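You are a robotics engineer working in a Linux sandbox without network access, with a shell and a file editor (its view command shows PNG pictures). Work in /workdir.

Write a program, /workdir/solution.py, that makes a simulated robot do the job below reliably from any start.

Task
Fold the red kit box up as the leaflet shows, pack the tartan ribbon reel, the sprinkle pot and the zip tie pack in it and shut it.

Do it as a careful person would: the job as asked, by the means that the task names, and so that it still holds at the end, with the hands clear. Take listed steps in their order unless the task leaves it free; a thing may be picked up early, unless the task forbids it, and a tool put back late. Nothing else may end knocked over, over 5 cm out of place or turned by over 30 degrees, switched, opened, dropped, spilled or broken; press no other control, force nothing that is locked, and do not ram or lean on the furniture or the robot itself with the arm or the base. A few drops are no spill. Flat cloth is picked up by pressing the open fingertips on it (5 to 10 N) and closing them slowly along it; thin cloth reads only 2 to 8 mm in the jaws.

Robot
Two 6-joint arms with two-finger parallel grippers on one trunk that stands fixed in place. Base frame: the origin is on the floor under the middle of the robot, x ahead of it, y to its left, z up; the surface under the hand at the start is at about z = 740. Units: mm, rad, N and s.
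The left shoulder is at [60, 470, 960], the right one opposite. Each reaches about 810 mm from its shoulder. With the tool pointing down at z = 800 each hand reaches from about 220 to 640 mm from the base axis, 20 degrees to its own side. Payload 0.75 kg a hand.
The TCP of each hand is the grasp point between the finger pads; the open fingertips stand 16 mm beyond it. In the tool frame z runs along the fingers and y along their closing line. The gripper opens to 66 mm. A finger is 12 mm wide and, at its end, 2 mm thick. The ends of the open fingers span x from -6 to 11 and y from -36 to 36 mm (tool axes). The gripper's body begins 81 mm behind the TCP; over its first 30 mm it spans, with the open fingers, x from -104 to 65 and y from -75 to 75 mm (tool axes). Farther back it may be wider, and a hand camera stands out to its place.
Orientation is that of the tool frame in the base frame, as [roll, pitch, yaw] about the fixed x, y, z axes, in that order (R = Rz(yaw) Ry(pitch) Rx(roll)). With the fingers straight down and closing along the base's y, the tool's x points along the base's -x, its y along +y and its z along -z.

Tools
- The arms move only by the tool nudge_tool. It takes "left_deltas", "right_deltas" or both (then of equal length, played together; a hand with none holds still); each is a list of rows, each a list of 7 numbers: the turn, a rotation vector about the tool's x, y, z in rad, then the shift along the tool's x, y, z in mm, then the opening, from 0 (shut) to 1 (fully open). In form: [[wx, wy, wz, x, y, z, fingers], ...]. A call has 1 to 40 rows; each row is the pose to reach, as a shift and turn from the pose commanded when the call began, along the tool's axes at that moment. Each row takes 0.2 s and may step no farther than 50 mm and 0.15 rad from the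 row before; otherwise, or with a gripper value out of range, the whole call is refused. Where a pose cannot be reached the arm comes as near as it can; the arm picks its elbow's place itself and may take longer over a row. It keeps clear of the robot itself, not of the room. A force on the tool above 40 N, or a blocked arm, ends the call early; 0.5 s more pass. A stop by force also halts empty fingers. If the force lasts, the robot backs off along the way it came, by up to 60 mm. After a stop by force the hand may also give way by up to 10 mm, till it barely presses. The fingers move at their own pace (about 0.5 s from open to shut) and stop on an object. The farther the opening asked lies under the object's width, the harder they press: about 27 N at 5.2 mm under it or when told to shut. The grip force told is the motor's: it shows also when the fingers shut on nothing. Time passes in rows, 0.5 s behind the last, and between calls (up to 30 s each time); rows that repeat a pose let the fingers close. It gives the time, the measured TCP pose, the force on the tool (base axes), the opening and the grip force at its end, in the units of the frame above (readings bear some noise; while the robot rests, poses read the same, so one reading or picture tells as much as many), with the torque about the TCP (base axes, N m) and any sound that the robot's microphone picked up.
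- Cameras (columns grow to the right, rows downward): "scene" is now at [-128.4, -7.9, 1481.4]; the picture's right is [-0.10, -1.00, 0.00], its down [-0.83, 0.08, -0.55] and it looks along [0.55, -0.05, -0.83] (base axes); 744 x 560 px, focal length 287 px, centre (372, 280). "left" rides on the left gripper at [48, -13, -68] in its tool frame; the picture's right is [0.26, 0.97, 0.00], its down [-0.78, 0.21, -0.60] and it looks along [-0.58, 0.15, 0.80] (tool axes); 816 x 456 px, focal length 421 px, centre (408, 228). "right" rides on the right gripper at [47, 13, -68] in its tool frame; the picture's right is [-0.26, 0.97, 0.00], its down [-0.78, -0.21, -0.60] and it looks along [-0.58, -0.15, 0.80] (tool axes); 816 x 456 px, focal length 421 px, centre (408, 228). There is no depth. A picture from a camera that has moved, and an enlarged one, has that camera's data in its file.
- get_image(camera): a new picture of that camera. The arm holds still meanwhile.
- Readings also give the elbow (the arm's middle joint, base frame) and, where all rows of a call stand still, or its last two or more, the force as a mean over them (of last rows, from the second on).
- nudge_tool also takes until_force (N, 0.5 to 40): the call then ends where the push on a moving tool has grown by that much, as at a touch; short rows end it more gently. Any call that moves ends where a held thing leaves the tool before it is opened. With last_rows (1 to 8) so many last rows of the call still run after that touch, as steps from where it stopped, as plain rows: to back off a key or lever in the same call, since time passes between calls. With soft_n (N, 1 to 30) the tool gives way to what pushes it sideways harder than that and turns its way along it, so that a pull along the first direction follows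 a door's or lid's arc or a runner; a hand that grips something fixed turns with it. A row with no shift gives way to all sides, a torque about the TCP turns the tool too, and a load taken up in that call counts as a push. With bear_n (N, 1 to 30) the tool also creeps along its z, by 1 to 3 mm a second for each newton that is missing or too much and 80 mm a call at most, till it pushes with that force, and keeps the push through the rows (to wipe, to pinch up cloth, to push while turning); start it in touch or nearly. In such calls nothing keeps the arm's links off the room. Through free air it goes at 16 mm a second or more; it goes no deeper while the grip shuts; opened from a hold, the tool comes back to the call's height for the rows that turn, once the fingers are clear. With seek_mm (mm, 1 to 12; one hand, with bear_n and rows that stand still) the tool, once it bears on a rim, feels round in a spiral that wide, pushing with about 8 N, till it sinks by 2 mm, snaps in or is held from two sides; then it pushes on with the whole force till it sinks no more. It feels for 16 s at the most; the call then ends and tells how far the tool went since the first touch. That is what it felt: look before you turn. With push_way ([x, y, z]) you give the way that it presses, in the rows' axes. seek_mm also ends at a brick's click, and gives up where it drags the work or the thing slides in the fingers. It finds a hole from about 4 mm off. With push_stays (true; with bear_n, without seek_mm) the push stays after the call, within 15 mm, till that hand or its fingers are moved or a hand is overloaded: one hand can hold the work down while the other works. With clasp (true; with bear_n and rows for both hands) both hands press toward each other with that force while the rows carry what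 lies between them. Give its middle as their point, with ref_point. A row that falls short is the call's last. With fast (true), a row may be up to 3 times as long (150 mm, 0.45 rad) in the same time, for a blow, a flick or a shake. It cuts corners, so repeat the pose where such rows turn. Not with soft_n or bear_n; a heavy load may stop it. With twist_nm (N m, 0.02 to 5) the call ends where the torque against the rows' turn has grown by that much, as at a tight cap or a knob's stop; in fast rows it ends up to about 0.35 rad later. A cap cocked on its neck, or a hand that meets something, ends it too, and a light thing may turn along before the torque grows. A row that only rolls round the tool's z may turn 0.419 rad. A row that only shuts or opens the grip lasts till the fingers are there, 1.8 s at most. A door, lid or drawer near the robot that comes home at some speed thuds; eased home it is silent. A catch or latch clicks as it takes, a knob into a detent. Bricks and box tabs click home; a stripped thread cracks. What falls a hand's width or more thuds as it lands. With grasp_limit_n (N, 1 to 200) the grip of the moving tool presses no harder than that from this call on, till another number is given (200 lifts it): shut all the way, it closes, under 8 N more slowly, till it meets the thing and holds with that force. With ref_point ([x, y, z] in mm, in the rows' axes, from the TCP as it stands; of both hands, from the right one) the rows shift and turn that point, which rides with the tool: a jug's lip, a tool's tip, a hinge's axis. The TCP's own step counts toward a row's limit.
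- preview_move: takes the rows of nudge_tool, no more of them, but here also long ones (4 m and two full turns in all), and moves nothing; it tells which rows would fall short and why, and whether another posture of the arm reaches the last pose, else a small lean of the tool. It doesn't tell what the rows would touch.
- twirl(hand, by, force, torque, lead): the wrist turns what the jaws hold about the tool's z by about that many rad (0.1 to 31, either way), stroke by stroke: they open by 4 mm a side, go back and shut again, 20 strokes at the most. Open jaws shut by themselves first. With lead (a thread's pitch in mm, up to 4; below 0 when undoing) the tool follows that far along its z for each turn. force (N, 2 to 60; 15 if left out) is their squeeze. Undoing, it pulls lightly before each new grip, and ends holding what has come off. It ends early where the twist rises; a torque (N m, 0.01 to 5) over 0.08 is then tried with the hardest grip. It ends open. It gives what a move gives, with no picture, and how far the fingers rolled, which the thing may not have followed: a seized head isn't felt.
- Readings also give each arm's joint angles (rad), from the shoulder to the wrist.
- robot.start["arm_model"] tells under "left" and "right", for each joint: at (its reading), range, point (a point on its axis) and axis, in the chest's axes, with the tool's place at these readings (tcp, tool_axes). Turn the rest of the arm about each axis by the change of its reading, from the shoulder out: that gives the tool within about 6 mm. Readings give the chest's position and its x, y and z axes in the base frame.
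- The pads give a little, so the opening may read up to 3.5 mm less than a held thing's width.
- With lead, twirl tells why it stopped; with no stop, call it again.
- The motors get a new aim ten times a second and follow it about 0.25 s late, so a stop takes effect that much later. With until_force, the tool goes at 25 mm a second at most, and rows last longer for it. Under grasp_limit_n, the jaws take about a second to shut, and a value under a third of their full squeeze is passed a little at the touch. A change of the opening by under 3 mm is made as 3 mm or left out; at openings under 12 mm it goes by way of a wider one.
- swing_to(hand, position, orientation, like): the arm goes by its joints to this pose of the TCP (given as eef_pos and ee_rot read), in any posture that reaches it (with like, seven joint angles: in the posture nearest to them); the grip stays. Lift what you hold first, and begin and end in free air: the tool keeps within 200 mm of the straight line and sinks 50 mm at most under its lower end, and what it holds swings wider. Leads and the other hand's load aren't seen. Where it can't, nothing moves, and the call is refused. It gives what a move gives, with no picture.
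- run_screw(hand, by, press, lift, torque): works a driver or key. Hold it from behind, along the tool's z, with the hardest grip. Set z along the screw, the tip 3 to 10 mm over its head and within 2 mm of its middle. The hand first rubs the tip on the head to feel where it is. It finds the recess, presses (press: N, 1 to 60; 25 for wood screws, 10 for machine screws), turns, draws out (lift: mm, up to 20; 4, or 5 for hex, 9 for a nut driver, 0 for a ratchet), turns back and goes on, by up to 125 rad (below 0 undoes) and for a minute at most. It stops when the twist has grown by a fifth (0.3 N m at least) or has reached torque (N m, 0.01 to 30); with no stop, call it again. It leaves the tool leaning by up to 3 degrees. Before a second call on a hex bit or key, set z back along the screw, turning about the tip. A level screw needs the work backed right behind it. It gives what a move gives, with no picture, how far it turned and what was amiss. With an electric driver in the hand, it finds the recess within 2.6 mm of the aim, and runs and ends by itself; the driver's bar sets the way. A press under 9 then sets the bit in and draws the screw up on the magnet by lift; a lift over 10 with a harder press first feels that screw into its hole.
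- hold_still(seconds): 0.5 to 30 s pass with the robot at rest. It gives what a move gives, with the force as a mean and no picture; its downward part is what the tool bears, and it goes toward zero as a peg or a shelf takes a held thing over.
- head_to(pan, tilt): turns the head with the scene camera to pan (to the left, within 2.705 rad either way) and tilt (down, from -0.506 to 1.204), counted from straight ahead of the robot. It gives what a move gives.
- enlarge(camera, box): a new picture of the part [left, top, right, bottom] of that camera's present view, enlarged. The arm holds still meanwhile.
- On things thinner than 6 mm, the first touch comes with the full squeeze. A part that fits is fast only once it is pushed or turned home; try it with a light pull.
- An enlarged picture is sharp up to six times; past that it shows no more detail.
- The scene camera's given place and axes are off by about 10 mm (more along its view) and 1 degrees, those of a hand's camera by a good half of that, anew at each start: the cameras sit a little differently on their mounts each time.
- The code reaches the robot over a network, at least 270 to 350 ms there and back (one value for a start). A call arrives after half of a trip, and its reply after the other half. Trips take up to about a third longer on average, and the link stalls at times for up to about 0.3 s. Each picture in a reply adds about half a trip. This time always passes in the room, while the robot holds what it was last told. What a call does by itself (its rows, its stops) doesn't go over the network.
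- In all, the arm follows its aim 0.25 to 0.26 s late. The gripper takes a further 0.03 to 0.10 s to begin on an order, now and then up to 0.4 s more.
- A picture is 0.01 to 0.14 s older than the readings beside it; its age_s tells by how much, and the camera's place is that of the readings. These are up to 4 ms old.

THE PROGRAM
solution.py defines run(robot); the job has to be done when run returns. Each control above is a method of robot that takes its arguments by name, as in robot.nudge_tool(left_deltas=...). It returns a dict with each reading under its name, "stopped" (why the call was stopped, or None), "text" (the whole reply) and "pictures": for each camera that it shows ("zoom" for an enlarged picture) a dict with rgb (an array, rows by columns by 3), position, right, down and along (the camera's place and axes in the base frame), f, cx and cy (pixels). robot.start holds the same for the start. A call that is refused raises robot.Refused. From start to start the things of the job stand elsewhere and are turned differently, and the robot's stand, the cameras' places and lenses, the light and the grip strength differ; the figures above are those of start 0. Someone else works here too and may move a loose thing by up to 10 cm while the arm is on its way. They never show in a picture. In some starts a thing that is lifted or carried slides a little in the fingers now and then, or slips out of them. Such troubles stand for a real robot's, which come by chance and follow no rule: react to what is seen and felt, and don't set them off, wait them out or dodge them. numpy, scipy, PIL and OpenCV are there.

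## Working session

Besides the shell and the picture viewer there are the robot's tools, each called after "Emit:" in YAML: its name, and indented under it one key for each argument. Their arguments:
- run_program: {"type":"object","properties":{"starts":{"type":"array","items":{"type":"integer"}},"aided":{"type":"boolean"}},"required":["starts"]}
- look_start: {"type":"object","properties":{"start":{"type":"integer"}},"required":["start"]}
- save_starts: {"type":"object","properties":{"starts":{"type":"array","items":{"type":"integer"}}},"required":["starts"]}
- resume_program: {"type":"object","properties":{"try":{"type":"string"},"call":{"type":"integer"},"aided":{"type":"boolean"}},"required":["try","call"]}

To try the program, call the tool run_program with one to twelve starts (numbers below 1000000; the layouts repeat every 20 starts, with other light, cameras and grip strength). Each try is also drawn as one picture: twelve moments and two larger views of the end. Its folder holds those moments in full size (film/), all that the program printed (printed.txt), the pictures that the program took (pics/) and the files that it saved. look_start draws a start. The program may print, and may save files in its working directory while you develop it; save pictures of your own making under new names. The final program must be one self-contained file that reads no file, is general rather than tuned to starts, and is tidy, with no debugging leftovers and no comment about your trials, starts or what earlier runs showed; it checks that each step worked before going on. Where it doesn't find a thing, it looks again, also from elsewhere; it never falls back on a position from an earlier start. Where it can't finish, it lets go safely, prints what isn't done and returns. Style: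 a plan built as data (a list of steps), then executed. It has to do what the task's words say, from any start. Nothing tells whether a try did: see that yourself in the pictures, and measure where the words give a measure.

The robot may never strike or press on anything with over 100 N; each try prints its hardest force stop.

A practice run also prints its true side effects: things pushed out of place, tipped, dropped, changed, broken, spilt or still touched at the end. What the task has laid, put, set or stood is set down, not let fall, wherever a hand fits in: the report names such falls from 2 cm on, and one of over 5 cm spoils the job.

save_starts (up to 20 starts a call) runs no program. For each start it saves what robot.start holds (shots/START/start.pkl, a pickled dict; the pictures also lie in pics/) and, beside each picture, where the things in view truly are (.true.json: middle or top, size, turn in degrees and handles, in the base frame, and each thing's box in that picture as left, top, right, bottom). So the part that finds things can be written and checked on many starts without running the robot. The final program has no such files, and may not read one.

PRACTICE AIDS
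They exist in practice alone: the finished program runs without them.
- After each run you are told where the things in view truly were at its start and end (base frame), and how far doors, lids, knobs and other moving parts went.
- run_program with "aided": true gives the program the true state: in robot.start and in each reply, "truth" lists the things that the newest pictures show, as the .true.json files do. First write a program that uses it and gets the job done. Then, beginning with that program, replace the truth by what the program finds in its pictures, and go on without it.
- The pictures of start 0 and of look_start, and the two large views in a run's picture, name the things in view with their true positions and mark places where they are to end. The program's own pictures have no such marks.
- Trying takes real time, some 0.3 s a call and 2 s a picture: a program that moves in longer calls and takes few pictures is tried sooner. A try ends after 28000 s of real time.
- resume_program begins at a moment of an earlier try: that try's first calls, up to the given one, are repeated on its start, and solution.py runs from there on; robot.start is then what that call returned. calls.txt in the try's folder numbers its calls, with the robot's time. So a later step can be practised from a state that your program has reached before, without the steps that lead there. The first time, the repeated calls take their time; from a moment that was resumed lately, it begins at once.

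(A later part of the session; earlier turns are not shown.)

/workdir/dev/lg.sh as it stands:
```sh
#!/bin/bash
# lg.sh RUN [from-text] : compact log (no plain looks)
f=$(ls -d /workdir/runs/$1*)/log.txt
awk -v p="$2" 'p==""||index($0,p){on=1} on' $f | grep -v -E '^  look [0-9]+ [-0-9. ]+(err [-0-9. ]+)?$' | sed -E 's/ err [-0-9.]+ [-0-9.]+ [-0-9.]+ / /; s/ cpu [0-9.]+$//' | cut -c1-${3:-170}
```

Emit:
run_program:
  starts: [108,119,112,101,104,103,105,106,111,117]
  aided: true

```text
start 108: the program ran to its end; ended at 484 s after 198 calls; force stops 5, the hardest at 51 N; side effects: none; picture: runs/089_start108/film.png
truly, at the start (base frame, mm): red kit box middle [327.0, -245.0, 741.0], turned -177.0 degrees; tartan ribbon reel middle [508.0, 108.0, 756.0], turned 100.0 degrees; red kit box inside top [328.0, -247.0, 743.0], turned -177.0 degrees; sprinkle pot middle [424.0, 93.0, 757.0], turned 100.0 degrees; zip tie pack middle [340.0, 78.0, 754.0], turned 100.0 degrees; trims tray middle [419.0, 92.0, 746.0], turned 100.0 degrees; red kit box back wall middle [334.0, -372.0, 741.0], turned to -0.0 degrees (shut 90.0, open 0.0); red kit box left back ear middle [456.0, -365.0, 741.0], turned to 0.0 degrees (shut 90.0, open 0.0); red kit box inner wall middle [317.0, -61.0, 741.0], turned to 0.0 degrees (shut 90.0, open 0.0); red kit box left side middle [449.0, -238.0, 741.0], turned to 0.0 degrees (shut 90.0, open 0.0); red kit box wall top middle [319.0, -89.0, 741.0], turned to -0.0 degrees (shut 90.0, open 0.0); towel middle [430.0, 283.0, 761.0], its own corners [[564.0, 297.0, 742.0], [491.0, 345.0, 741.0], [295.0, 219.0, 763.0], [421.0, 298.0, 783.0]], 21% lying open; leaflet middle [652.0, -277.0, 873.0], turned -84.0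 degrees; red kit box front wall middle [321.0, -118.0, 741.0], turned to -0.0 degrees (shut 90.0, open 0.0); red kit box lid middle [341.0, -494.0, 741.0], turned to 0.0 degrees (shut 90.0, open 0.0); red kit box left lid wing middle [453.0, -491.0, 741.0], turned to 0.0 degrees (shut 90.0, open 0.0)
truly, at the end (base frame, mm): red kit box middle [430.0, -236.0, 742.0], turned 179.0 degrees; tartan ribbon reel middle [508.0, 108.0, 756.0], turned 100.0 degrees; red kit box inside top [430.0, -237.0, 743.0], turned 179.0 degrees; sprinkle pot middle [424.0, 93.0, 757.0], turned 100.0 degrees; zip tie pack middle [340.0, 78.0, 754.0], turned 100.0 degrees; red kit box right lid wing middle [311.0, -485.0, 742.0], turned to 0.1 degrees (shut 90.0, open 0.0); red kit box lid flap middle [421.0, -602.0, 742.0], turned to 0.0 degrees (shut 90.0, open 0.0); red kit box lid middle [423.0, -485.0, 741.0], turned to 0.0 degrees (shut 90.0, open 0.0); red kit box right back ear middle [327.0, -360.0, 767.0], turned to -0.0 degrees (shut 90.0, open 0.0); towel middle [430.0, 283.0, 761.0], its own corners [[564.0, 297.0, 742.0], [491.0, 345.0, 741.0], [295.0, 219.0, 763.0], [421.0, 298.0, 783.0]], 21% lying open; red kit box left lid wing middle [536.0, -491.0, 742.0], turned to 0.1 degrees (shut 90.0, open 0.0); red kit box back wall middle [427.0, -363.0, 741.0], turned to -0.0 degrees (shut 90.0, open 0.0); red kit box left back ear middle [540.0, -357.0, 769.0], turned to -44.8 degrees (shut 90.0, open 0.0); red t-shirt middle [474.0, -853.0, 772.0], its own corners (two of the hem, then the upper outer ends) [[470.0, -774.0, 741.0], [478.0, -846.0, 741.0], [376.0, -902.0, 741.0], [551.0, -798.0, 741.0]], the middle of its top edge [451.0, -937.0, 745.0], 21% lying open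; red kit box right side middle [331.0, -233.0, 767.0], turned to 83.8 degrees (shut 90.0, open 0.0); red kit box left side middle [523.0, -238.0, 767.0], turned to 96.7 degrees (shut 90.0, open 0.0)
truly, parts that move: red kit box back wall turns from 90 (shut) to 0 (open) degrees: -0 at the start, -0.1 to -0 on the way, -0 at the end; red kit box left back ear turns from 90 (shut) to 0 (open) degrees: 0 at the start, -78.8 to 0 on the way, -44.8 at the end; red kit box inner wall turns from 90 (shut) to 0 (open) degrees: 0 at the start, 0 to 0.1 on the way, 0.1 at the end; red kit box left side turns from 90 (shut) to 0 (open) degrees: 0 at the start, 0 to 162.5 on the way, 96.7 at the end; red kit box wall top turns from 90 (shut) to 0 (open) degrees: -0 at the start, -0.1 to 0.2 on the way, 0.2 at the end; red kit box front wall turns from 90 (shut) to 0 (open) degrees: -0 at the start, -0 to -0 on the way, -0 at the end; red kit box lid turns from 90 (shut) to 0 (open) degrees: 0 at the start, 0 to 0 on the way, 0 at the end; red kit box left lid wing turns from 90 (shut) to 0 (open) degrees: 0 at the start, 0 to 0.1 on the way, 0.1 at the end
Trying to fold the right side: a move ended early (stopped in row 36 (right hand): the force on the tool passed its limit at 47 N (the readings are from after the stop); the commanded pose is now the measured one).
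Trying to fold the right side: a move ended early (stopped in row 20 (right hand): the force on the tool passed its limit at 48 N (the readings are from after the stop); the commanded pose is now the measured one).
Trying to fold the right side: a move ended early (stopped in row 19 (right hand): the force on the tool passed its limit at 51 N (the readings are from after the stop); the commanded pose is now the measured one).
Trying to fold the right side: a move ended early (stopped in row 19 (right hand): the force on the tool passed its limit at 47 N (the readings are from after the stop); the commanded pose is now the measured one).
Trying to fold the right side: a move ended early (stopped in row 19 (right hand): the force on the tool passed its limit at 49 N (the readings are from after the stop); the commanded pose is now the measured one).
NOT DONE fold the right side

start 119: the program ran to its end; ended at 1366 s after 517 calls; force stops 2, the hardest at 46 N; side effects: none; picture: runs/089_start119/film.png
truly, at the start (base frame, mm): red kit box middle [439.0, -287.0, 741.0], turned 179.0 degrees; tartan ribbon reel middle [375.0, 73.0, 756.0], turned -87.0 degrees; red kit box inside top [439.0, -289.0, 743.0], turned 179.0 degrees; sprinkle pot middle [460.0, 77.0, 757.0], turned -87.0 degrees; zip tie pack middle [544.0, 81.0, 754.0], turned -87.0 degrees; red kit box right side middle [317.0, -284.0, 741.0], turned to 0.0 degrees (shut 90.0, open 0.0); red kit box right front ear middle [320.0, -156.0, 741.0], turned to -0.0 degrees (shut 90.0, open 0.0); red kit box front wall middle [442.0, -160.0, 741.0], turned to -0.0 degrees (shut 90.0, open 0.0); red kit box wall top middle [443.0, -131.0, 741.0], turned to -0.0 degrees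 (shut 90.0, open 0.0); red kit box inner wall middle [444.0, -103.0, 741.0], turned to 0.0 degrees (shut 90.0, open 0.0); trims tray middle [465.0, 77.0, 746.0], turned -87.0 degrees; red kit box right back ear middle [314.0, -411.0, 741.0], turned to 0.0 degrees (shut 90.0, open 0.0); red kit box back wall middle [436.0, -414.0, 741.0], turned to -0.0 degrees (shut 90.0, open 0.0); red kit box left side middle [561.0, -290.0, 741.0], turned to 0.0 degrees (shut 90.0, open 0.0); red kit box left front ear middle [564.0, -163.0, 741.0], turned to -0.0 degrees (shut 90.0, open 0.0); leaflet middle [707.0, -277.0, 873.0], turned -90.0 degrees
truly, at the end (base frame, mm): red kit box middle [312.0, -105.0, 741.0], turned 179.0 degrees; tartan ribbon reel middle [344.0, -140.0, 755.0], turned -165.0 degrees; red kit box inside top [312.0, -107.0, 743.0], turned 179.0 degrees; sprinkle pot middle [347.0, -74.0, 756.0], turned -140.0 degrees; zip tie pack middle [277.0, -107.0, 753.0], turned -91.0 degrees; red kit box lid flap middle [308.0, -273.0, 960.0], turned to 63.6 degrees (shut 90.0, open 0.0); red kit box lid middle [308.0, -273.0, 852.0], turned to 62.0 degrees (shut 90.0, open 0.0); red kit box left lid wing middle [399.0, -255.0, 859.0], turned to 93.6 degrees (shut 90.0, open 0.0); red kit box right lid wing middle [217.0, -251.0, 859.0], turned to 93.3 degrees (shut 90.0, open 0.0); towel middle [530.0, 283.0, 761.0], its own corners [[664.0, 297.0, 742.0], [591.0, 345.0, 741.0], [395.0, 219.0, 763.0], [521.0, 298.0, 783.0]], 21% lying open; red kit box back wall middle [309.0, -231.0, 749.0], turned to 17.7 degrees (shut 90.0, open 0.0); red kit box left back ear middle [377.0, -207.0, 767.0], turned to 85.6 degrees (shut 90.0, open 0.0); red kit box right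 back ear middle [241.0, -204.0, 767.0], turned to 86.2 degrees (shut 90.0, open 0.0); red t-shirt middle [574.0, -853.0, 772.0], its own corners (two of the hem, then the upper outer ends) [[570.0, -774.0, 741.0], [578.0, -846.0, 741.0], [476.0, -902.0, 741.0], [651.0, -798.0, 741.0]], the middle of its top edge [551.0, -937.0, 745.0], 21% lying open
truly, parts that move: red kit box right side turns from 90 (shut) to 0 (open) degrees: 0 at the start, 0 to 161.1 on the way, 90.2 at the end; red kit box right front ear turns from 90 (shut) to 0 (open) degrees: -0 at the start, -74 to 131.1 on the way, 89.6 at the end; red kit box front wall turns from 90 (shut) to 0 (open) degrees: -0 at the start, -0 to 90.5 on the way, 89.4 at the end; red kit box wall top turns from 90 (shut) to 0 (open) degrees: -0 at the start, -0.1 to 90.7 on the way, 90.6 at the end; red kit box inner wall turns from 90 (shut) to 0 (open) degrees: 0 at the start, 0 to 110.1 on the way, 88.6 at the end; red kit box right back ear turns from 90 (shut) to 0 (open) degrees: 0 at the start, -74.4 to 139.5 on the way, 86.2 at the end; red kit box back wall turns from 90 (shut) to 0 (open) degrees: -0 at the start, -0.1 to 90.7 on the way, 17.7 at the end; red kit box left side turns from 90 (shut) to 0 (open) degrees: 0 at the start, 0 to 162.6 on the way, 90.1 at the end
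Trying to fold the right side: a move ended early (stopped in row 36 (right hand): the force on the tool passed its limit at 46 N (the readings are from after the stop); the commanded pose is now the measured one).
Trying to tuck the inner wall in: the hands find no postures for it.
Trying to shut the lid: a move ended early (stopped in row 36 (right hand): the force on the tool passed its limit at 40 N (the readings are from after the stop); the commanded pose is now the measured one).
After trying to shut the lid: the box cannot be made out.
Trying to shut the lid: the hands find no postures for it.
After trying to shut the lid: the box is not to be seen.
Trying to shut the lid: the hands find no postures for it.
After trying to shut the lid: the box is not to be seen.
Trying to shut the lid: the hands find no postures for it.
After trying to shut the lid: the box cannot be made out.
NOT DONE shut the lid

start 112: the program ran to its end; ended at 1232 s after 448 calls; force stops 0; side effects: none; picture: runs/089_start112/film.png
truly, at the start (base frame, mm): red kit box middle [331.0, -275.0, 741.0], turned 170.0 degrees; tartan ribbon reel middle [374.0, 95.0, 756.0], turned -92.0 degrees; red kit box inside top [330.0, -276.0, 743.0], turned 170.0 degrees; sprinkle pot middle [458.0, 92.0, 757.0], turned -92.0 degrees; zip tie pack middle [543.0, 89.0, 754.0], turned -92.0 degrees; trims tray middle [463.0, 92.0, 746.0], turned -92.0 degrees; red kit box inner wall middle [362.0, -93.0, 741.0], turned to 0.0 degrees (shut 90.0, open 0.0); red kit box wall top middle [357.0, -121.0, 741.0], turned to -0.0 degrees (shut 90.0, open 0.0); towel middle [480.0, 283.0, 761.0], its own corners [[614.0, 297.0, 742.0], [541.0, 345.0, 741.0], [345.0, 219.0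, 763.0], [471.0, 298.0, 783.0]], 21% lying open; red kit box front wall middle [352.0, -149.0, 741.0], turned to -0.0 degrees (shut 90.0, open 0.0); red kit box right front ear middle [232.0, -129.0, 741.0], turned to -0.0 degrees (shut 90.0, open 0.0); red kit box right side middle [210.0, -254.0, 741.0], turned to -0.0 degrees (shut 90.0, open 0.0); red kit box left side middle [451.0, -295.0, 741.0], turned to 0.0 degrees (shut 90.0, open 0.0); red kit box back wall middle [310.0, -400.0, 741.0], turned to -0.0 degrees (shut 90.0, open 0.0); red kit box left front ear middle [472.0, -169.0, 741.0], turned to -0.0 degrees (shut 90.0, open 0.0); red kit box left back ear middle [430.0, -420.0, 741.0], turned to 0.0 degrees (shut 90.0, open 0.0)
truly, at the end (base frame, mm): red kit box middle [328.0, -104.0, 741.0], turned 179.0 degrees; zip tie pack middle [285.0, -107.0, 753.0], turned -91.0 degrees; towel middle [480.0, 283.0, 761.0], its own corners [[614.0, 297.0, 742.0], [541.0, 345.0, 741.0], [345.0, 219.0, 763.0], [471.0, 298.0, 783.0]], 21% lying open; red t-shirt middle [524.0, -853.0, 772.0], its own corners (two of the hem, then the upper outer ends) [[520.0, -774.0, 741.0], [528.0, -846.0, 741.0], [426.0, -902.0, 741.0], [601.0, -798.0, 741.0]], the middle of its top edge [501.0, -937.0, 745.0], 21% lying open; red kit box back wall middle [327.0, -207.0, 767.0], turned to 87.6 degrees (shut 90.0, open 0.0); red kit box left back ear middle [395.0, -203.0, 767.0], turned to 89.5 degrees (shut 90.0, open 0.0)
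truly, parts that move: red kit box inner wall turns from 90 (shut) to 0 (open) degrees: 0 at the start, -1.5 to 109.6 on the way, 90.1 at the end; red kit box wall top turns from 90 (shut) to 0 (open) degrees: -0 at the start, -0.1 to 89.3 on the way, 89.1 at the end; red kit box front wall turns from 90 (shut) to 0 (open) degrees: -0 at the start, -0 to 90.5 on the way, 89.4 at the end; red kit box right front ear turns from 90 (shut) to 0 (open) degrees: -0 at the start, -55.6 to 134.1 on the way, 89.6 at the end; red kit box right side turns from 90 (shut) to 0 (open) degrees: -0 at the start, -0 to 155.2 on the way, 89.7 at the end; red kit box left side turns from 90 (shut) to 0 (open) degrees: 0 at the start, 0 to 162.7 on the way, 90.2 at the end; red kit box back wall turns from 90 (shut) to 0 (open) degrees: -0 at the start, -0.1 to 90.5 on the way, 87.6 at the end; red kit box left front ear turns from 90 (shut) to 0 (open) degrees: -0 at the start, -78.8 to 141.3 on the way, 89.6 at the end
Trying to raise the front wall: the hands find no postures for it.
Trying to raise the front wall: the hands find no postures for it.

start 101: the program ran to its end; ended at 1112 s after 395 calls; force stops 0; side effects: none; picture: runs/089_start101/film.png
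truly, at the start (base frame, mm): red kit box middle [410.0, -230.0, 741.0], turned 165.0 degrees; tartan ribbon reel middle [326.0, 133.0, 756.0], turned -88.0 degrees; red kit box inside top [410.0, -231.0, 743.0], turned 165.0 degrees; sprinkle pot middle [411.0, 136.0, 757.0], turned -88.0 degrees; zip tie pack middle [496.0, 140.0, 754.0], turned -88.0 degrees; trims tray middle [416.0, 137.0, 746.0], turned -88.0 degrees; red kit box right side middle [292.0, -199.0, 741.0], turned to 0.0 degrees (shut 90.0, open 0.0); red kit box right front ear middle [324.0, -76.0, 741.0], turned to -0.0 degrees (shut 90.0, open 0.0); red kit box right back ear middle [260.0, -322.0, 741.0], turned to 0.0 degrees (shut 90.0, open 0.0); red kit box back wall middle [378.0, -353.0, 741.0], turned to -0.0 degrees (shut 90.0, open 0.0); red kit box inner wall middle [456.0, -51.0, 741.0], turned to 0.0 degrees (shut 90.0, open 0.0); red kit box wall top middle [449.0, -79.0, 741.0], turned to -0.0 degrees (shut 90.0, open 0.0); red kit box front wall middle [442.0, -107.0, 741.0], turned to -0.0 degrees (shut 90.0, open 0.0); red kit box left side middle [528.0, -261.0, 741.0], turned to 0.0 degrees (shut 90.0, open 0.0); towel middle [480.0, 333.0, 761.0], its own corners [[614.0, 348.0, 742.0], [541.0, 395.0, 741.0], [345.0, 269.0, 763.0], [470.0, 348.0, 783.0]], 21% lying open; red kit box left back ear middle [496.0, -383.0, 741.0], turned to 0.0 degrees (shut 90.0, open 0.0)
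truly, at the end (base frame, mm): red kit box middle [363.0, -87.0, 741.0], turned -176.0 degrees; tartan ribbon reel middle [397.0, -113.0, 755.0], turned -36.0 degrees; zip tie pack middle [323.0, -95.0, 753.0], turned -86.0 degrees; towel middle [480.0, 333.0, 761.0], its own corners [[614.0, 348.0, 742.0], [541.0, 395.0, 741.0], [345.0, 269.0, 763.0], [470.0, 348.0, 783.0]], 21% lying open; red t-shirt middle [525.0, -803.0, 772.0], its own corners (two of the hem, then the upper outer ends) [[520.0, -724.0, 741.0], [528.0, -796.0, 741.0], [426.0, -852.0, 741.0], [602.0, -748.0, 741.0]], the middle of its top edge [502.0, -887.0, 745.0], 21% lying open; trims tray middle [416.0, 137.0, 746.0], turned -88.0 degrees; red kit box right back ear middle [303.0, -190.0, 767.0], turned to 89.5 degrees (shut 90.0, open 0.0); red kit box back wall middle [371.0, -189.0, 767.0], turned to 87.6 degrees (shut 90.0, open 0.0)
truly, parts that move: red kit box right side turns from 90 (shut) to 0 (open) degrees: 0 at the start, 0 to 160.2 on the way, 90.3 at the end; red kit box right front ear turns from 90 (shut) to 0 (open) degrees: -0 at the start, -71.9 to 148 on the way, 89.6 at the end; red kit box right back ear turns from 90 (shut) to 0 (open) degrees: 0 at the start, -72.3 to 137.7 on the way, 89.5 at the end; red kit box back wall turns from 90 (shut) to 0 (open) degrees: -0 at the start, -0.1 to 90.5 on the way, 87.6 at the end; red kit box inner wall turns from 90 (shut) to 0 (open) degrees: 0 at the start, -1.6 to 109.9 on the way, 91.1 at the end; red kit box wall top turns from 90 (shut) to 0 (open) degrees: -0 at the start, -0.2 to 88.5 on the way, 88.3 at the end; red kit box front wall turns from 90 (shut) to 0 (open) degrees: -0 at the start, -0 to 90.5 on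 the way, 89.5 at the end; red kit box left side turns from 90 (shut) to 0 (open) degrees: 0 at the start, 0 to 162.7 on the way, 91.2 at the end

start 104: the program ran to its end; ended at 1102 s after 390 calls; force stops 0; side effects: none; picture: runs/089_start104/film.png
truly, at the start (base frame, mm): red kit box middle [290.0, -155.0, 741.0], turned 166.0 degrees; tartan ribbon reel middle [506.0, 190.0, 756.0], turned 96.0 degrees; red kit box inside top [290.0, -156.0, 743.0], turned 166.0 degrees; sprinkle pot middle [422.0, 181.0, 757.0], turned 96.0 degrees; zip tie pack middle [337.0, 171.0, 754.0], turned 96.0 degrees; red kit box front wall middle [322.0, -31.0, 741.0], turned to -0.0 degrees (shut 90.0, open 0.0); red kit box wall top middle [329.0, -3.0, 741.0], turned to -0.0 degrees (shut 90.0, open 0.0); red kit box left front ear middle [440.0, -61.0, 741.0], turned to -0.0 degrees (shut 90.0, open 0.0); trims tray middle [417.0, 180.0, 746.0], turned 96.0 degrees; red kit box left side middle [409.0, -185.0, 741.0], turned to 0.0 degrees (shut 90.0, open 0.0); towel middle [430.0, 383.0, 761.0], its own corners [[564.0, 397.0, 742.0], [491.0, 445.0, 741.0], [295.0, 319.0, 763.0], [421.0, 398.0, 783.0]], 21% lying open; red kit box inner wall middle [336.0, 24.0, 741.0], turned to 0.0 degrees (shut 90.0, open 0.0); red kit box right front ear middle [203.0, -1.0, 741.0], turned to -0.0 degrees (shut 90.0, open 0.0); red kit box back wall middle [259.0, -278.0, 741.0], turned to -0.0 degrees (shut 90.0, open 0.0); red kit box left back ear middle [377.0, -308.0, 741.0], turned to 0.0 degrees (shut 90.0, open 0.0); leaflet middle [622.0, -226.0, 873.0], turned -83.0 degrees
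truly, at the end (base frame, mm): red kit box middle [359.0, -89.0, 741.0], turned -178.0 degrees; tartan ribbon reel middle [389.0, -116.0, 755.0], turned 128.0 degrees; zip tie pack middle [316.0, -93.0, 753.0], turned 92.0 degrees; towel middle [430.0, 383.0, 761.0], its own corners [[564.0, 397.0, 742.0], [491.0, 445.0, 741.0], [295.0, 319.0, 763.0], [421.0, 398.0, 783.0]], 21% lying open; red t-shirt middle [474.0, -753.0, 772.0], its own corners (two of the hem, then the upper outer ends) [[470.0, -674.0, 741.0], [478.0, -746.0, 741.0], [376.0, -802.0, 741.0], [551.0, -698.0, 741.0]], the middle of its top edge [451.0, -837.0, 745.0], 21% lying open; trims tray middle [417.0, 180.0, 746.0], turned 96.0 degrees; red kit box back wall middle [362.0, -192.0, 767.0], turned to 87.7 degrees (shut 90.0, open 0.0); red kit box right back ear middle [294.0, -190.0, 767.0], turned to 89.5 degrees (shut 90.0, open 0.0)
truly, parts that move: red kit box front wall turns from 90 (shut) to 0 (open) degrees: -0 at the start, -0 to 90.5 on the way, 89.5 at the end; red kit box wall top turns from 90 (shut) to 0 (open) degrees: -0 at the start, -0.2 to 89.3 on the way, 89.2 at the end; red kit box left front ear turns from 90 (shut) to 0 (open) degrees: -0 at the start, -77.9 to 103.4 on the way, 89.6 at the end; red kit box left side turns from 90 (shut) to 0 (open) degrees: 0 at the start, 0 to 162.1 on the way, 91.1 at the end; red kit box inner wall turns from 90 (shut) to 0 (open) degrees: 0 at the start, -0.1 to 109.7 on the way, 90.1 at the end; red kit box right front ear turns from 90 (shut) to 0 (open) degrees: -0 at the start, -54.1 to 141.6 on the way, 89.6 at the end; red kit box back wall turns from 90 (shut) to 0 (open) degrees: -0 at the start, -0 to 90.5 on the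 way, 87.7 at the end; red kit box left back ear turns from 90 (shut) to 0 (open) degrees: 0 at the start, -77.6 to 140 on the way, 89.5 at the end

start 103: the program ran to its end; ended at 1141 s after 403 calls; force stops 0; side effects: none; picture: runs/089_start103/film.png
truly, at the start (base frame, mm): red kit box middle [358.0, -177.0, 741.0], turned 163.0 degrees; tartan ribbon reel middle [312.0, 148.0, 756.0], turned -91.0 degrees; red kit box inside top [358.0, -179.0, 743.0], turned 163.0 degrees; sprinkle pot middle [397.0, 147.0, 757.0], turned -91.0 degrees; zip tie pack middle [482.0, 145.0, 754.0], turned -91.0 degrees; trims tray middle [402.0, 147.0, 746.0], turned -91.0 degrees; red kit box right side middle [242.0, -141.0, 741.0], turned to 0.0 degrees (shut 90.0, open 0.0); red kit box back wall middle [321.0, -299.0, 741.0], turned to -0.0 degrees (shut 90.0, open 0.0); red kit box front wall middle [396.0, -56.0, 741.0], turned to -0.0 degrees (shut 90.0, open 0.0); red kit box right back ear middle [204.0, -263.0, 741.0], turned to 0.0 degrees (shut 90.0, open 0.0); red kit box right front ear middle [280.0, -20.0, 741.0], turned to -0.0 degrees (shut 90.0, open 0.0); red kit box inner wall middle [413.0, -1.0, 741.0], turned to 0.0 degrees (shut 90.0, open 0.0); red kit box wall top middle [405.0, -28.0, 741.0], turned to -0.0 degrees (shut 90.0, open 0.0); red kit box left side middle [475.0, -214.0, 741.0], turned to 0.0 degrees (shut 90.0, open 0.0); towel middle [480.0, 333.0, 761.0], its own corners [[614.0, 347.0, 742.0], [541.0, 395.0, 741.0], [345.0, 269.0, 763.0], [471.0, 348.0, 783.0]], 21% lying open; red kit box left back ear middle [438.0, -335.0, 741.0], turned to 0.0 degrees (shut 90.0, open 0.0)
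truly, at the end (base frame, mm): red kit box middle [357.0, -86.0, 741.0], turned -179.0 degrees; tartan ribbon reel middle [389.0, -117.0, 755.0], turned -39.0 degrees; zip tie pack middle [316.0, -93.0, 753.0], turned -89.0 degrees; towel middle [480.0, 333.0, 761.0], its own corners [[614.0, 347.0, 742.0], [541.0, 395.0, 741.0], [345.0, 269.0, 763.0], [471.0, 348.0, 783.0]], 21% lying open; red t-shirt middle [524.0, -803.0, 772.0], its own corners (two of the hem, then the upper outer ends) [[520.0, -724.0, 741.0], [528.0, -796.0, 741.0], [426.0, -852.0, 741.0], [601.0, -748.0, 741.0]], the middle of its top edge [501.0, -887.0, 745.0], 21% lying open; trims tray middle [402.0, 147.0, 746.0], turned -91.0 degrees; red kit box back wall middle [359.0, -188.0, 767.0], turned to 87.7 degrees (shut 90.0, open 0.0)
truly, parts that move: red kit box right side turns from 90 (shut) to 0 (open) degrees: 0 at the start, 0 to 159.9 on the way, 90.2 at the end; red kit box back wall turns from 90 (shut) to 0 (open) degrees: -0 at the start, -0.1 to 90.5 on the way, 87.7 at the end; red kit box front wall turns from 90 (shut) to 0 (open) degrees: -0 at the start, -0 to 90.5 on the way, 89.5 at the end; red kit box right back ear turns from 90 (shut) to 0 (open) degrees: 0 at the start, -71.4 to 137.4 on the way, 89.5 at the end; red kit box right front ear turns from 90 (shut) to 0 (open) degrees: -0 at the start, -71 to 136.8 on the way, 89.6 at the end; red kit box inner wall turns from 90 (shut) to 0 (open) degrees: 0 at the start, -1.6 to 109.9 on the way, 89.5 at the end; red kit box wall top turns from 90 (shut) to 0 (open) degrees: -0 at the start, -0.5 to 93.1 on the way, 89.8 at the end; red kit box left side turns from 90 (shut) to 0 (open) degrees: 0 at the start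, 0 to 162.7 on the way, 91.2 at the end

start 105: the program ran to its end; ended at 933 s after 340 calls; force stops 3, the hardest at 40 N; side effects: none; picture: runs/089_start105/film.png
truly, at the start (base frame, mm): red kit box middle [428.0, -118.0, 741.0], turned -174.0 degrees; tartan ribbon reel middle [328.0, 184.0, 756.0], turned -83.0 degrees; red kit box inside top [429.0, -120.0, 743.0], turned -174.0 degrees; sprinkle pot middle [412.0, 195.0, 757.0], turned -83.0 degrees; zip tie pack middle [497.0, 206.0, 754.0], turned -83.0 degrees; red kit box right front ear middle [294.0, -4.0, 741.0], turned to -0.0 degrees (shut 90.0, open 0.0); red kit box right side middle [307.0, -131.0, 741.0], turned to 0.0 degrees (shut 90.0, open 0.0); trims tray middle [417.0, 195.0, 746.0], turned -83.0 degrees; red kit box inner wall middle [409.0, 66.0, 741.0], turned to 0.0 degrees (shut 90.0, open 0.0); red kit box wall top middle [412.0, 37.0, 741.0], turned to -0.0 degrees (shut 90.0, open 0.0); red kit box front wall middle [415.0, 9.0, 741.0], turned to -0.0 degrees (shut 90.0, open 0.0); red kit box right back ear middle [320.0, -257.0, 741.0], turned to 0.0 degrees (shut 90.0, open 0.0); red kit box left front ear middle [536.0, 22.0, 741.0], turned to -0.0 degrees (shut 90.0, open 0.0); red kit box back wall middle [442.0, -245.0, 741.0], turned to -0.0 degrees (shut 90.0, open 0.0); red kit box left side middle [550.0, -105.0, 741.0], turned to 0.0 degrees (shut 90.0, open 0.0); towel middle [530.0, 383.0, 761.0], its own corners [[664.0, 397.0, 742.0], [591.0, 445.0, 741.0], [395.0, 319.0, 763.0], [521.0, 398.0, 783.0]], 21% lying open
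truly, at the end (base frame, mm): red kit box middle [363.0, -94.0, 741.0], turned -179.0 degrees; tartan ribbon reel middle [328.0, 184.0, 756.0], turned -83.0 degrees; red kit box inside top [363.0, -96.0, 743.0], turned -179.0 degrees; sprinkle pot middle [412.0, 195.0, 757.0], turned -83.0 degrees; zip tie pack middle [497.0, 206.0, 754.0], turned -83.0 degrees; red kit box lid flap middle [371.0, -461.0, 742.0], turned to 0.0 degrees (shut 90.0, open 0.0); towel middle [530.0, 383.0, 761.0], its own corners [[664.0, 397.0, 742.0], [591.0, 445.0, 741.0], [395.0, 319.0, 763.0], [521.0, 398.0, 783.0]], 21% lying open; red kit box lid middle [368.0, -343.0, 741.0], turned to -0.0 degrees (shut 90.0, open 0.0); red kit box right lid wing middle [256.0, -349.0, 742.0], turned to 0.0 degrees (shut 90.0, open 0.0); red kit box left lid wing middle [481.0, -344.0, 742.0], turned to 0.1 degrees (shut 90.0, open 0.0); red t-shirt middle [574.0, -753.0, 772.0], its own corners (two of the hem, then the upper outer ends) [[570.0, -674.0, 741.0], [578.0, -746.0, 741.0], [476.0, -802.0, 741.0], [651.0, -698.0, 741.0]], the middle of its top edge [551.0, -837.0, 745.0], 21% lying open; trims tray middle [417.0, 195.0, 746.0], turned -83.0 degrees; red kit box back wall middle [366.0, -221.0, 741.0], turned to 0.0 degrees (shut 90.0, open 0.0); red kit box right back ear middle [297.0, -195.0, 767.0], turned to 86.9 degrees (shut 90.0, open 0.0); red kit box left back ear middle [433.0, -193.0, 767.0], turned to 85.5 degrees (shut 90.0, open 0.0)
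truly, parts that move: red kit box right front ear turns from 90 (shut) to 0 (open) degrees: -0 at the start, -75.9 to 142.4 on the way, 87.3 at the end; red kit box right side turns from 90 (shut) to 0 (open) degrees: 0 at the start, 0 to 161.6 on the way, 89.9 at the end; red kit box inner wall turns from 90 (shut) to 0 (open) degrees: 0 at the start, -1.6 to 110.8 on the way, 63.5 at the end; red kit box wall top turns from 90 (shut) to 0 (open) degrees: -0 at the start, -0.1 to 71.3 on the way, 53.1 at the end; red kit box front wall turns from 90 (shut) to 0 (open) degrees: -0 at the start, -0 to 90.9 on the way, 52.3 at the end; red kit box right back ear turns from 90 (shut) to 0 (open) degrees: 0 at the start, -76.3 to 137.7 on the way, 86.9 at the end; red kit box left front ear turns from 90 (shut) to 0 (open) degrees: -0 at the start, -78.8 to 156.8 on the way, 91.1 at the end; red kit box back wall turns from 90 (shut) to 0 (open) degrees: -0 at the start, -0.2 to 0.4 on the way, 0 at the end
Trying to tuck the inner wall in: a move ended early (stopped in row 35 (left hand): the force on the tool passed its limit at 40 N (the readings are from after the stop); the commanded pose is now the measured one).
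Trying to tuck the inner wall in: a move ended early (stopped in row 34 (left hand): the force on the tool passed its limit at 40 N (the readings are from after the stop); the commanded pose is now the measured one).
Trying to tuck the inner wall in: a move ended early (stopped in row 36 (left hand): the force on the tool passed its limit at 40 N (the readings are from after the stop); the commanded pose is now the measured one).
NOT DONE tuck the inner wall in

start 106: the program ran to its end; ended at 1033 s after 374 calls; force stops 0; side effects: none; picture: runs/089_start106/film.png
truly, at the start (base frame, mm): red kit box middle [360.0, -143.0, 741.0], turned 159.0 degrees; tartan ribbon reel middle [325.0, 176.0, 756.0], turned -96.0 degrees; red kit box inside top [359.0, -145.0, 743.0], turned 159.0 degrees; sprinkle pot middle [409.0, 167.0, 757.0], turned -96.0 degrees; zip tie pack middle [494.0, 158.0, 754.0], turned -96.0 degrees; red kit box right side middle [246.0, -99.0, 741.0], turned to 0.0 degrees (shut 90.0, open 0.0); red kit box front wall middle [406.0, -24.0, 741.0], turned to -0.0 degrees (shut 90.0, open 0.0); red kit box right front ear middle [292.0, 20.0, 741.0], turned to -0.0 degrees (shut 90.0, open 0.0); red kit box back wall middle [314.0, -262.0, 741.0], turned to -0.0 degrees (shut 90.0, open 0.0); red kit box wall top middle [416.0, 3.0, 741.0], turned to -0.0 degrees (shut 90.0, open 0.0); red kit box left side middle [474.0, -187.0, 741.0], turned to 0.0 degrees (shut 90.0, open 0.0); trims tray middle [414.0, 167.0, 746.0], turned -96.0 degrees; red kit box inner wall middle [426.0, 29.0, 741.0], turned to 0.0 degrees (shut 90.0, open 0.0); red kit box left front ear middle [520.0, -68.0, 741.0], turned to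 -0.0 degrees (shut 90.0, open 0.0); red kit box left back ear middle [428.0, -305.0, 741.0], turned to 0.0 degrees (shut 90.0, open 0.0); red kit box lid middle [270.0, -376.0, 741.0], turned to 0.0 degrees (shut 90.0, open 0.0)
truly, at the end (base frame, mm): red kit box middle [353.0, -90.0, 741.0], turned 180.0 degrees; tartan ribbon reel middle [384.0, -126.0, 755.0], turned -49.0 degrees; zip tie pack middle [311.0, -96.0, 753.0], turned -90.0 degrees; towel middle [430.0, 383.0, 761.0], its own corners [[564.0, 397.0, 742.0], [491.0, 445.0, 741.0], [295.0, 319.0, 763.0], [421.0, 398.0, 783.0]], 21% lying open; red t-shirt middle [474.0, -753.0, 772.0], its own corners (two of the hem, then the upper outer ends) [[470.0, -674.0, 741.0], [478.0, -746.0, 741.0], [376.0, -802.0, 741.0], [551.0, -698.0, 741.0]], the middle of its top edge [451.0, -837.0, 745.0], 21% lying open; trims tray middle [414.0, 167.0, 746.0], turned -96.0 degrees; red kit box back wall middle [352.0, -193.0, 767.0], turned to 87.6 degrees (shut 90.0, open 0.0); red kit box right back ear middle [284.0, -188.0, 767.0], turned to 89.5 degrees (shut 90.0, open 0.0)
truly, parts that move: red kit box right side turns from 90 (shut) to 0 (open) degrees: 0 at the start, 0 to 159.6 on the way, 90 at the end; red kit box front wall turns from 90 (shut) to 0 (open) degrees: -0 at the start, -0 to 90.5 on the way, 89.5 at the end; red kit box right front ear turns from 90 (shut) to 0 (open) degrees: -0 at the start, -70 to 134.3 on the way, 89.6 at the end; red kit box back wall turns from 90 (shut) to 0 (open) degrees: -0 at the start, -0.2 to 90.5 on the way, 87.6 at the end; red kit box wall top turns from 90 (shut) to 0 (open) degrees: -0 at the start, -0.1 to 85.9 on the way, 85.7 at the end;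 red kit box left side turns from 90 (shut) to 0 (open) degrees: 0 at the start, 0 to 162.7 on the way, 90.5 at the end; red kit box inner wall turns from 90 (shut) to 0 (open) degrees: 0 at the start, 0 to 108 on the way, 93.5 at the end; red kit box left front ear turns from 90 (shut) to 0 (open) degrees: -0 at the start, -78.8 to 102.1 on the way, 89.6 at the end

start 111: the program ran to its end; ended at 1207 s after 428 calls; force stops 0; side effects: none; picture: runs/089_start111/film.png
truly, at the start (base frame, mm): red kit box middle [304.0, -124.0, 741.0], turned 161.0 degrees; tartan ribbon reel middle [292.0, 197.0, 756.0], turned -96.0 degrees; red kit box inside top [304.0, -126.0, 743.0], turned 161.0 degrees; sprinkle pot middle [376.0, 188.0, 757.0], turned -96.0 degrees; zip tie pack middle [461.0, 179.0, 754.0], turned -96.0 degrees; red kit box front wall middle [347.0, -4.0, 741.0], turned to -0.0 degrees (shut 90.0, open 0.0); red kit box wall top middle [356.0, 23.0, 741.0], turned to -0.0 degrees (shut 90.0, open 0.0); red kit box left side middle [420.0, -165.0, 741.0], turned to 0.0 degrees (shut 90.0, open 0.0); red kit box left front ear middle [462.0, -44.0, 741.0], turned to -0.0 degrees (shut 90.0, open 0.0); red kit box inner wall middle [366.0, 50.0, 741.0], turned to 0.0 degrees (shut 90.0, open 0.0); red kit box right side middle [189.0, -83.0, 741.0], turned to 0.0 degrees (shut 90.0, open 0.0); trims tray middle [381.0, 188.0, 746.0], turned -96.0 degrees; red kit box right front ear middle [232.0, 37.0, 741.0], turned to -0.0 degrees (shut 90.0, open 0.0); towel middle [430.0, 383.0, 761.0], its own corners [[564.0, 397.0, 742.0], [491.0, 445.0, 741.0], [295.0, 319.0, 763.0], [421.0, 398.0, 783.0]], 21% lying open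; red kit box back wall middle [262.0, -244.0, 741.0], turned to -0.0 degrees (shut 90.0, open 0.0); red kit box left back ear middle [377.0, -284.0, 741.0], turned to 0.0 degrees (shut 90.0, open 0.0)
truly, at the end (base frame, mm): red kit box middle [365.0, -91.0, 741.0], turned 179.0 degrees; tartan ribbon reel middle [396.0, -125.0, 755.0], turned -46.0 degrees; zip tie pack middle [322.0, -96.0, 753.0], turned -91.0 degrees; towel middle [430.0, 383.0, 761.0], its own corners [[564.0, 397.0, 742.0], [491.0, 445.0, 741.0], [295.0, 319.0, 763.0], [421.0, 398.0, 783.0]], 21% lying open; red t-shirt middle [474.0, -753.0, 772.0], its own corners (two of the hem, then the upper outer ends) [[470.0, -674.0, 741.0], [478.0, -746.0, 741.0], [376.0, -802.0, 741.0], [551.0, -698.0, 741.0]], the middle of its top edge [451.0, -837.0, 745.0], 21% lying open; trims tray middle [381.0, 188.0, 746.0], turned -96.0 degrees; red kit box back wall middle [363.0, -193.0, 767.0], turned to 87.8 degrees (shut 90.0, open 0.0); red kit box right back ear middle [295.0, -188.0, 767.0], turned to 89.5 degrees (shut 90.0, open 0.0)
truly, parts that move: red kit box front wall turns from 90 (shut) to 0 (open) degrees: -0 at the start, -0 to 90.5 on the way, 89.5 at the end; red kit box wall top turns from 90 (shut) to 0 (open) degrees: -0 at the start, -0.3 to 86.4 on the way, 86.3 at the end; red kit box left side turns from 90 (shut) to 0 (open) degrees: 0 at the start, 0 to 162.6 on the way, 90.5 at the end; red kit box left front ear turns from 90 (shut) to 0 (open) degrees: -0 at the start, -78.8 to 102 on the way, 89.6 at the end; red kit box inner wall turns from 90 (shut) to 0 (open) degrees: 0 at the start, -1.5 to 109.9 on the way, 92.9 at the end; red kit box right side turns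 from 90 (shut) to 0 (open) degrees: 0 at the start, 0 to 161.3 on the way, 89.6 at the end; red kit box right front ear turns from 90 (shut) to 0 (open) degrees: -0 at the start, -75.1 to 126.1 on the way, 89.6 at the end; red kit box back wall turns from 90 (shut) to 0 (open) degrees: -0 at the start, -0.1 to 90.5 on the way, 87.8 at the end
Trying to fold the right side: a move ended early (stopped in row 7 (left hand): the arm was blocked (hand on the other arm); the commanded pose is now the measured one).

start 117: the program ran to its end; ended at 936 s after 350 calls; force stops 5, the hardest at 46 N; side effects: none; picture: runs/089_start117/film.png
truly, at the start (base frame, mm): red kit box middle [292.0, -130.0, 741.0], turned 151.0 degrees; tartan ribbon reel middle [514.0, 183.0, 756.0], turned 89.0 degrees; red kit box inside top [291.0, -131.0, 743.0], turned 151.0 degrees; sprinkle pot middle [429.0, 185.0, 757.0], turned 89.0 degrees; zip tie pack middle [344.0, 186.0, 754.0], turned 89.0 degrees; red kit box front wall middle [355.0, -19.0, 741.0], turned to -0.0 degrees (shut 90.0, open 0.0); red kit box right side middle [186.0, -70.0, 741.0], turned to 0.0 degrees (shut 90.0, open 0.0); red kit box right front ear middle [248.0, 41.0, 741.0], turned to 0.0 degrees (shut 90.0, open 0.0); red kit box wall top middle [369.0, 6.0, 741.0], turned to -0.0 degrees (shut 90.0, open 0.0); trims tray middle [424.0, 185.0, 746.0], turned 89.0 degrees; red kit box inner wall middle [383.0, 31.0, 741.0], turned to -0.0 degrees (shut 90.0, open 0.0); red kit box left side middle [399.0, -190.0, 741.0], turned to -0.0 degrees (shut 90.0, open 0.0); red kit box left front ear middle [461.0, -79.0, 741.0], turned to -0.0 degrees (shut 90.0, open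 0.0); red kit box back wall middle [230.0, -241.0, 741.0], turned to -0.0 degrees (shut 90.0, open 0.0); towel middle [430.0, 383.0, 761.0], its own corners [[564.0, 397.0, 742.0], [491.0, 445.0, 741.0], [295.0, 319.0, 763.0], [421.0, 398.0, 783.0]], 21% lying open; red kit box left back ear middle [336.0, -300.0, 741.0], turned to 0.0 degrees (shut 90.0, open 0.0)
truly, at the end (base frame, mm): red kit box middle [358.0, -104.0, 742.0], turned 177.0 degrees; tartan ribbon reel middle [514.0, 183.0, 756.0], turned 89.0 degrees; red kit box inside top [358.0, -106.0, 743.0], turned 177.0 degrees; sprinkle pot middle [429.0, 185.0, 757.0], turned 89.0 degrees; zip tie pack middle [315.0, 194.0, 754.0], turned 89.0 degrees; towel middle [430.0, 383.0, 761.0], its own corners [[564.0, 397.0, 742.0], [491.0, 445.0, 741.0], [295.0, 319.0, 763.0], [421.0, 398.0, 783.0]], 21% lying open; red kit box lid flap middle [341.0, -471.0, 742.0], turned to 0.0 degrees (shut 90.0, open 0.0); red kit box lid middle [347.0, -353.0, 742.0], turned to -0.0 degrees (shut 90.0, open 0.0); red t-shirt middle [474.0, -753.0, 772.0], its own corners (two of the hem, then the upper outer ends) [[470.0, -674.0, 741.0], [478.0, -746.0, 741.0], [376.0, -802.0, 741.0], [551.0, -698.0, 741.0]], the middle of its top edge [451.0, -837.0, 745.0], 21% lying open; red kit box right lid wing middle [234.0, -352.0, 742.0], turned to 0.1 degrees (shut 90.0, open 0.0); red kit box left lid wing middle [458.0, -362.0, 742.0], turned to 0.1 degrees (shut 90.0, open 0.0); trims tray middle [424.0, 185.0, 746.0], turned 89.0 degrees; red kit box back wall middle [352.0, -232.0, 742.0], turned to 0.0 degrees (shut 90.0, open 0.0); red kit box right back ear middle [285.0, -201.0, 768.0], turned to 86.4 degrees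 (shut 90.0, open 0.0); red kit box left back ear middle [422.0, -209.0, 767.0], turned to 84.1 degrees (shut 90.0, open 0.0)
truly, parts that move: red kit box front wall turns from 90 (shut) to 0 (open) degrees: -0 at the start, -0 to 90.8 on the way, 51.9 at the end; red kit box right side turns from 90 (shut) to 0 (open) degrees: 0 at the start, 0 to 155.2 on the way, 89 at the end; red kit box right front ear turns from 90 (shut) to 0 (open) degrees: 0 at the start, -55.7 to 133.6 on the way, 86.5 at the end; red kit box wall top turns from 90 (shut) to 0 (open) degrees: -0 at the start, -0.3 to 97.7 on the way, 48.6 at the end; red kit box inner wall turns from 90 (shut) to 0 (open) degrees: -0 at the start, -1.6 to 62 on the way, 28.9 at the end; red kit box left side turns from 90 (shut) to 0 (open) degrees: -0 at the start, -0 to 162 on the way, 89.6 at the end; red kit box left front ear turns from 90 (shut) to 0 (open) degrees: -0 at the start, -77.9 to 102.2 on the way, 87.1 at the end; red kit box back wall turns from 90 (shut) to 0 (open) degrees: -0 at the start, -0.1 to 0.1 on the way, 0 at the end
Trying to tuck the inner wall in: a move ended early (stopped in row 16 (right hand): the force on the tool passed its limit at 40 N (the readings are from after the stop); the commanded pose is now the measured one).
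Trying to tuck the inner wall in: a move ended early (stopped in row 15 (left hand): the force on the tool passed its limit at 42 N (the readings are from after the stop); the commanded pose is now the measured one).
Trying to tuck the inner wall in: a move ended early (stopped in row 14 (left hand): the force on the tool passed its limit at 40 N (the readings are from after the stop); the commanded pose is now the measured one).
Trying to tuck the inner wall in: a move ended early (stopped in row 11 (left hand): the force on the tool passed its limit at 40 N (the readings are from after the stop); the commanded pose is now the measured one).
Trying to tuck the inner wall in: a move ended early (stopped in row 13 (left hand): the force on the tool passed its limit at 46 N (the readings are from after the stop); the commanded pose is now the measured one).
NOT DONE tuck the inner wall in
```

```bash
cd /workdir; for s in 108 119 112 101 104 103 105 106 111 117; do echo "== $s"; bash dev/lg.sh 089_start$s "RAISE THE FRONT" 130 | sed '/LIFT THE LID/,$d' | grep -v '!!' | head -${N:-14}; done
```

```text
== 108
== 119
RAISE THE FRONT WALL try 0 call 227 t 603
  slide 227 402 -233 179.2 -> 350 -246 179.2 ['r(0,30)']
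  plan 237 l 2.7 (53,0,1,(30,20,36)) r 1.4 (20,30)
  look 251 353 -246 180.6 fw=-1/0 wt=8/3
  look 260 353 -246 180.6 fw=33/34 wt=15/6 iw=0/8
  look 261 353 -246 180.6 fw=33/34 wt=15/6 iw=0/8
TUCK THE INNER WALL IN try 0 call 261 t 674
  look 268 352 -245 180.6 fw=33/34 wt?15/6 iw?0/8
TUCK THE INNER WALL IN try 1 call 268 t 695
  slide 268 352 -245 180.6 -> 315 -126 180.6 ['r(0,30)']
  look 270 352 -245 180.6 wt=15/6 iw=0/8
  look 274 321 -135 183.6 wt=15/6 iw=0/7
  look 276 318 -127 183.2 wt?15/6 iw?0/7
  plan 277 l 4.0 20 r 1.3 (20,65)
== 112
RAISE THE FRONT WALL try 0 call 201 t 531
  slide 201 360 -222 171.5 -> 335 -222 180.0 ['l(55,-180)', 'r(-55,230)']
  slide 210 352 -221 175.5 -> 335 -222 180.0 ['l(55,-180)', 'r(-55,230)']
  look 225 349 -220 176.2 fw=-1/0 wt=2/-0
RAISE THE FRONT WALL try 1 call 225 t 589
  slide 225 349 -220 176.2 -> 335 -222 180.0 ['l(55,-180)', 'r(-55,230)']
  slide 233 347 -220 176.8 -> 335 -222 180.0 ['l(55,-180)', 'r(-55,230)']
  look 248 345 -219 177.3 fw=-1/0 wt=1/-0
RAISE THE FRONT WALL try 2 call 248 t 637
  slide 248 345 -219 177.3 -> 335 -222 180.0 ['l(55,-180)', 'r(-55,230)']
  plan 256 l 7.1 (53,0,-1,(22,14,22)) r 1.8 (20,65)
  look 270 344 -220 177.3 fw=-2/-0 wt=3/0
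  look 279 345 -221 176.5 fw=-1/-0 wt=6/6
  look 288 346 -221 176.4 fw=34/34 wt=10/9
== 101
RAISE THE FRONT WALL try 0 call 202 t 548
  slide 202 388 -185 180.6 -> 350 -198 180.6 ['r(0,30)']
  plan 213 l 2.7 (0,0,1,(30,20,36)) r 0.4 (0,65)
  look 227 351 -199 181.8 fw=-1/0 wt=1/-0
  look 236 352 -200 181.2 fw=-1/0 wt=5/5
  look 245 352 -200 181.1 fw=33/34 wt=10/8
  look 246 352 -200 181.1 fw=34/34 wt=10/8
TUCK THE INNER WALL IN try 0 call 246 t 641
  slide 246 352 -200 181.1 -> 360 -90 181.1 ['r(0,30)']
  plan 257 l 6.1 0 r 0.7 (20,65)
  look 271 363 -92 181.7 wt=82/76 iw?98/103
   # 274 ['heard: click, click']
  look 276 362 -92 181.9 fw=89/89 wt?82/88 iw?98/91
== 104
RAISE THE FRONT WALL try 0 call 194 t 531
  slide 194 357 -138 181.4 -> 350 -150 181.4 ['r(0,30)']
  plan 202 l 7.2 (53,4,1,(22,14,22)) r 0.7 (20,65)
  look 216 351 -147 181.7 fw=-1/0 wt=2/-0
  look 225 351 -147 182.0 fw=-1/0 wt=9/6
  look 234 351 -147 182.1 fw=34/33 wt=10/10
  look 235 351 -147 182.1 fw=34/33 wt=12/10
TUCK THE INNER WALL IN try 0 call 235 t 622
  slide 235 351 -147 182.1 -> 360 -90 180.0 ['l(0,-65)', 'r(-55,230)']
  plan 247 l 3.5 0 r 1.0 (20,65)
   # 258 ['heard: click, click']
  look 268 360 -90 180.5 fw=89/89 wt?82/89 iw?98/90
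== 103
RAISE THE FRONT WALL try 0 call 190 t 525
  slide 190 372 -159 189.3 -> 350 -174 180.0 ['l(0,-180)', 'r(-55,230)']
  look 194 372 -161 189.3 lbe?96/87
  look 198 362 -170 184.9 lbe?96/87
  look 200 357 -174 182.5 lbe?96/86
  look 202 354 -175 181.4 lbe?96/86
  plan 203 l 4.7 (0,0,-1,(22,14,22)) r 0.9 (0,65)
  look 205 354 -174 181.4 lbe?96/86
  look 208 355 -173 181.4 lbe?96/86
  look 217 356 -173 181.1 fw=-1/1 wt=1/-0 lbe?96/86
  look 226 357 -174 180.6 fw=-2/-0 wt=4/4 lbe?96/86
  look 235 358 -175 180.3 fw=33/34 wt=8/7 lbe?96/86
  look 236 358 -175 180.3 fw=33/34 wt?8/7 lbe?96/86
TUCK THE INNER WALL IN try 0 call 236 t 630
== 105
RAISE THE FRONT WALL try 0 call 224 t 624
  plan 224 l 4.7 (0,0,1,(22,14,22)) r 0.3 (0,65)
  look 239 385 -142 179.8 fw=-2/-0 wt=5/5
  look 248 386 -143 179.4 fw=33/34 wt=10/8
  look 249 386 -143 179.4 fw=33/34 wt=9/8
TUCK THE INNER WALL IN try 0 call 249 t 683
  slide 249 386 -143 179.4 -> 360 -90 179.4 ['r(0,30)']
  plan 260 l 2.4 0 r 1.1 (20,65)
  look 274 362 -93 181.0 wt?82/70 iw?98/109
  look 281 360 -92 181.1 fw=87/90 wt?82/70 iw?98/108
TUCK THE INNER WALL IN try 1 call 281 t 759
  plan 281 l 2.6 0 r 1.0 (20,65)
  look 285 361 -92 181.0 fw?87/52 wt?82/52 iw?98/64
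  look 292 361 -92 181.0 fw=51/50 wt?82/53 iw?98/64
== 106
RAISE THE FRONT WALL try 0 call 187 t 493
  slide 187 357 -137 179.8 -> 350 -138 179.8 ['r(0,30)']
  plan 195 l 5.7 (20,4,1,(22,14,22)) r 0.8 (20,65)
  look 209 353 -139 179.7 fw=-1/-0 wt=8/6
  look 218 353 -140 179.7 fw=34/34 wt?8/10
  look 219 353 -140 179.6 fw=34/34 wt=9/10
TUCK THE INNER WALL IN try 0 call 219 t 560
  slide 219 353 -140 179.6 -> 360 -90 179.6 ['r(0,30)']
  plan 230 l 2.7 0 r 1.0 (20,65)
  look 244 362 -92 179.5 lfe?104/90
   # 247 ['heard: click, click']
  look 249 362 -92 179.5 fw=88/90 wt?82/86 iw?98/93 lfe?104/90
== 111
RAISE THE FRONT WALL try 0 call 220 t 607
  plan 220 l 1.0 (20,0,-1,(22,14,22)) r 0.9 (20,65)
  look 235 356 -141 180.0 fw=-1/0 wt=2/-0
  look 244 357 -141 179.7 fw=-1/0 wt=2/-0
  look 253 358 -142 179.1 fw=-1/-0 wt=6/5
  look 254 358 -142 179.1 fw=-1/-0 wt=6/5
RAISE THE FRONT WALL try 1 call 254 t 688
  plan 254 l 0.9 (20,0,-1,(22,14,22)) r 0.8 (20,65)
  look 267 358 -143 179.1 fw=35/35 wt=9/8 lfe=104/99
  look 268 358 -143 179.1 fw=34/35 wt=10/8 lfe=104/99
TUCK THE INNER WALL IN try 0 call 268 t 716
  slide 268 358 -143 179.1 -> 360 -90 179.1 ['r(0,30)']
  look 272 358 -143 179.1 lfe=104/98
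  look 276 363 -100 179.2 lfe?104/98
== 117
RAISE THE FRONT WALL try 0 call 219 t 596
  slide 219 342 -125 182.6 -> 350 -138 180.0 ['l(-55,-180)', 'r(-55,230)']
  plan 228 l 2.0 (20,0,1,(22,14,22)) r 0.7 (20,65)
  look 242 350 -137 180.0 fw=-1/0 wt=1/-0
  look 251 352 -139 179.2 fw=-1/0 wt=5/5
  look 260 352 -141 179.0 fw=34/34 wt=9/8
  look 261 352 -141 179.0 fw=34/34 wt=8/8
TUCK THE INNER WALL IN try 0 call 261 t 692
  slide 261 352 -141 179.0 -> 360 -90 179.0 ['r(0,30)']
  plan 272 l 2.9 0 r 0.5 (20,65)
   # 280 ['stopped in row 16 (right hand): the force on the tool passed its limit at 40 N (the readings are from after the stop); 
  look 288 363 -102 178.5 fw=51/50 wt?8/55 iw?0/29
TUCK THE INNER WALL IN try 1 call 288 t 765
  plan 288 l 3.8 20 r 0.6 (0,65)
```

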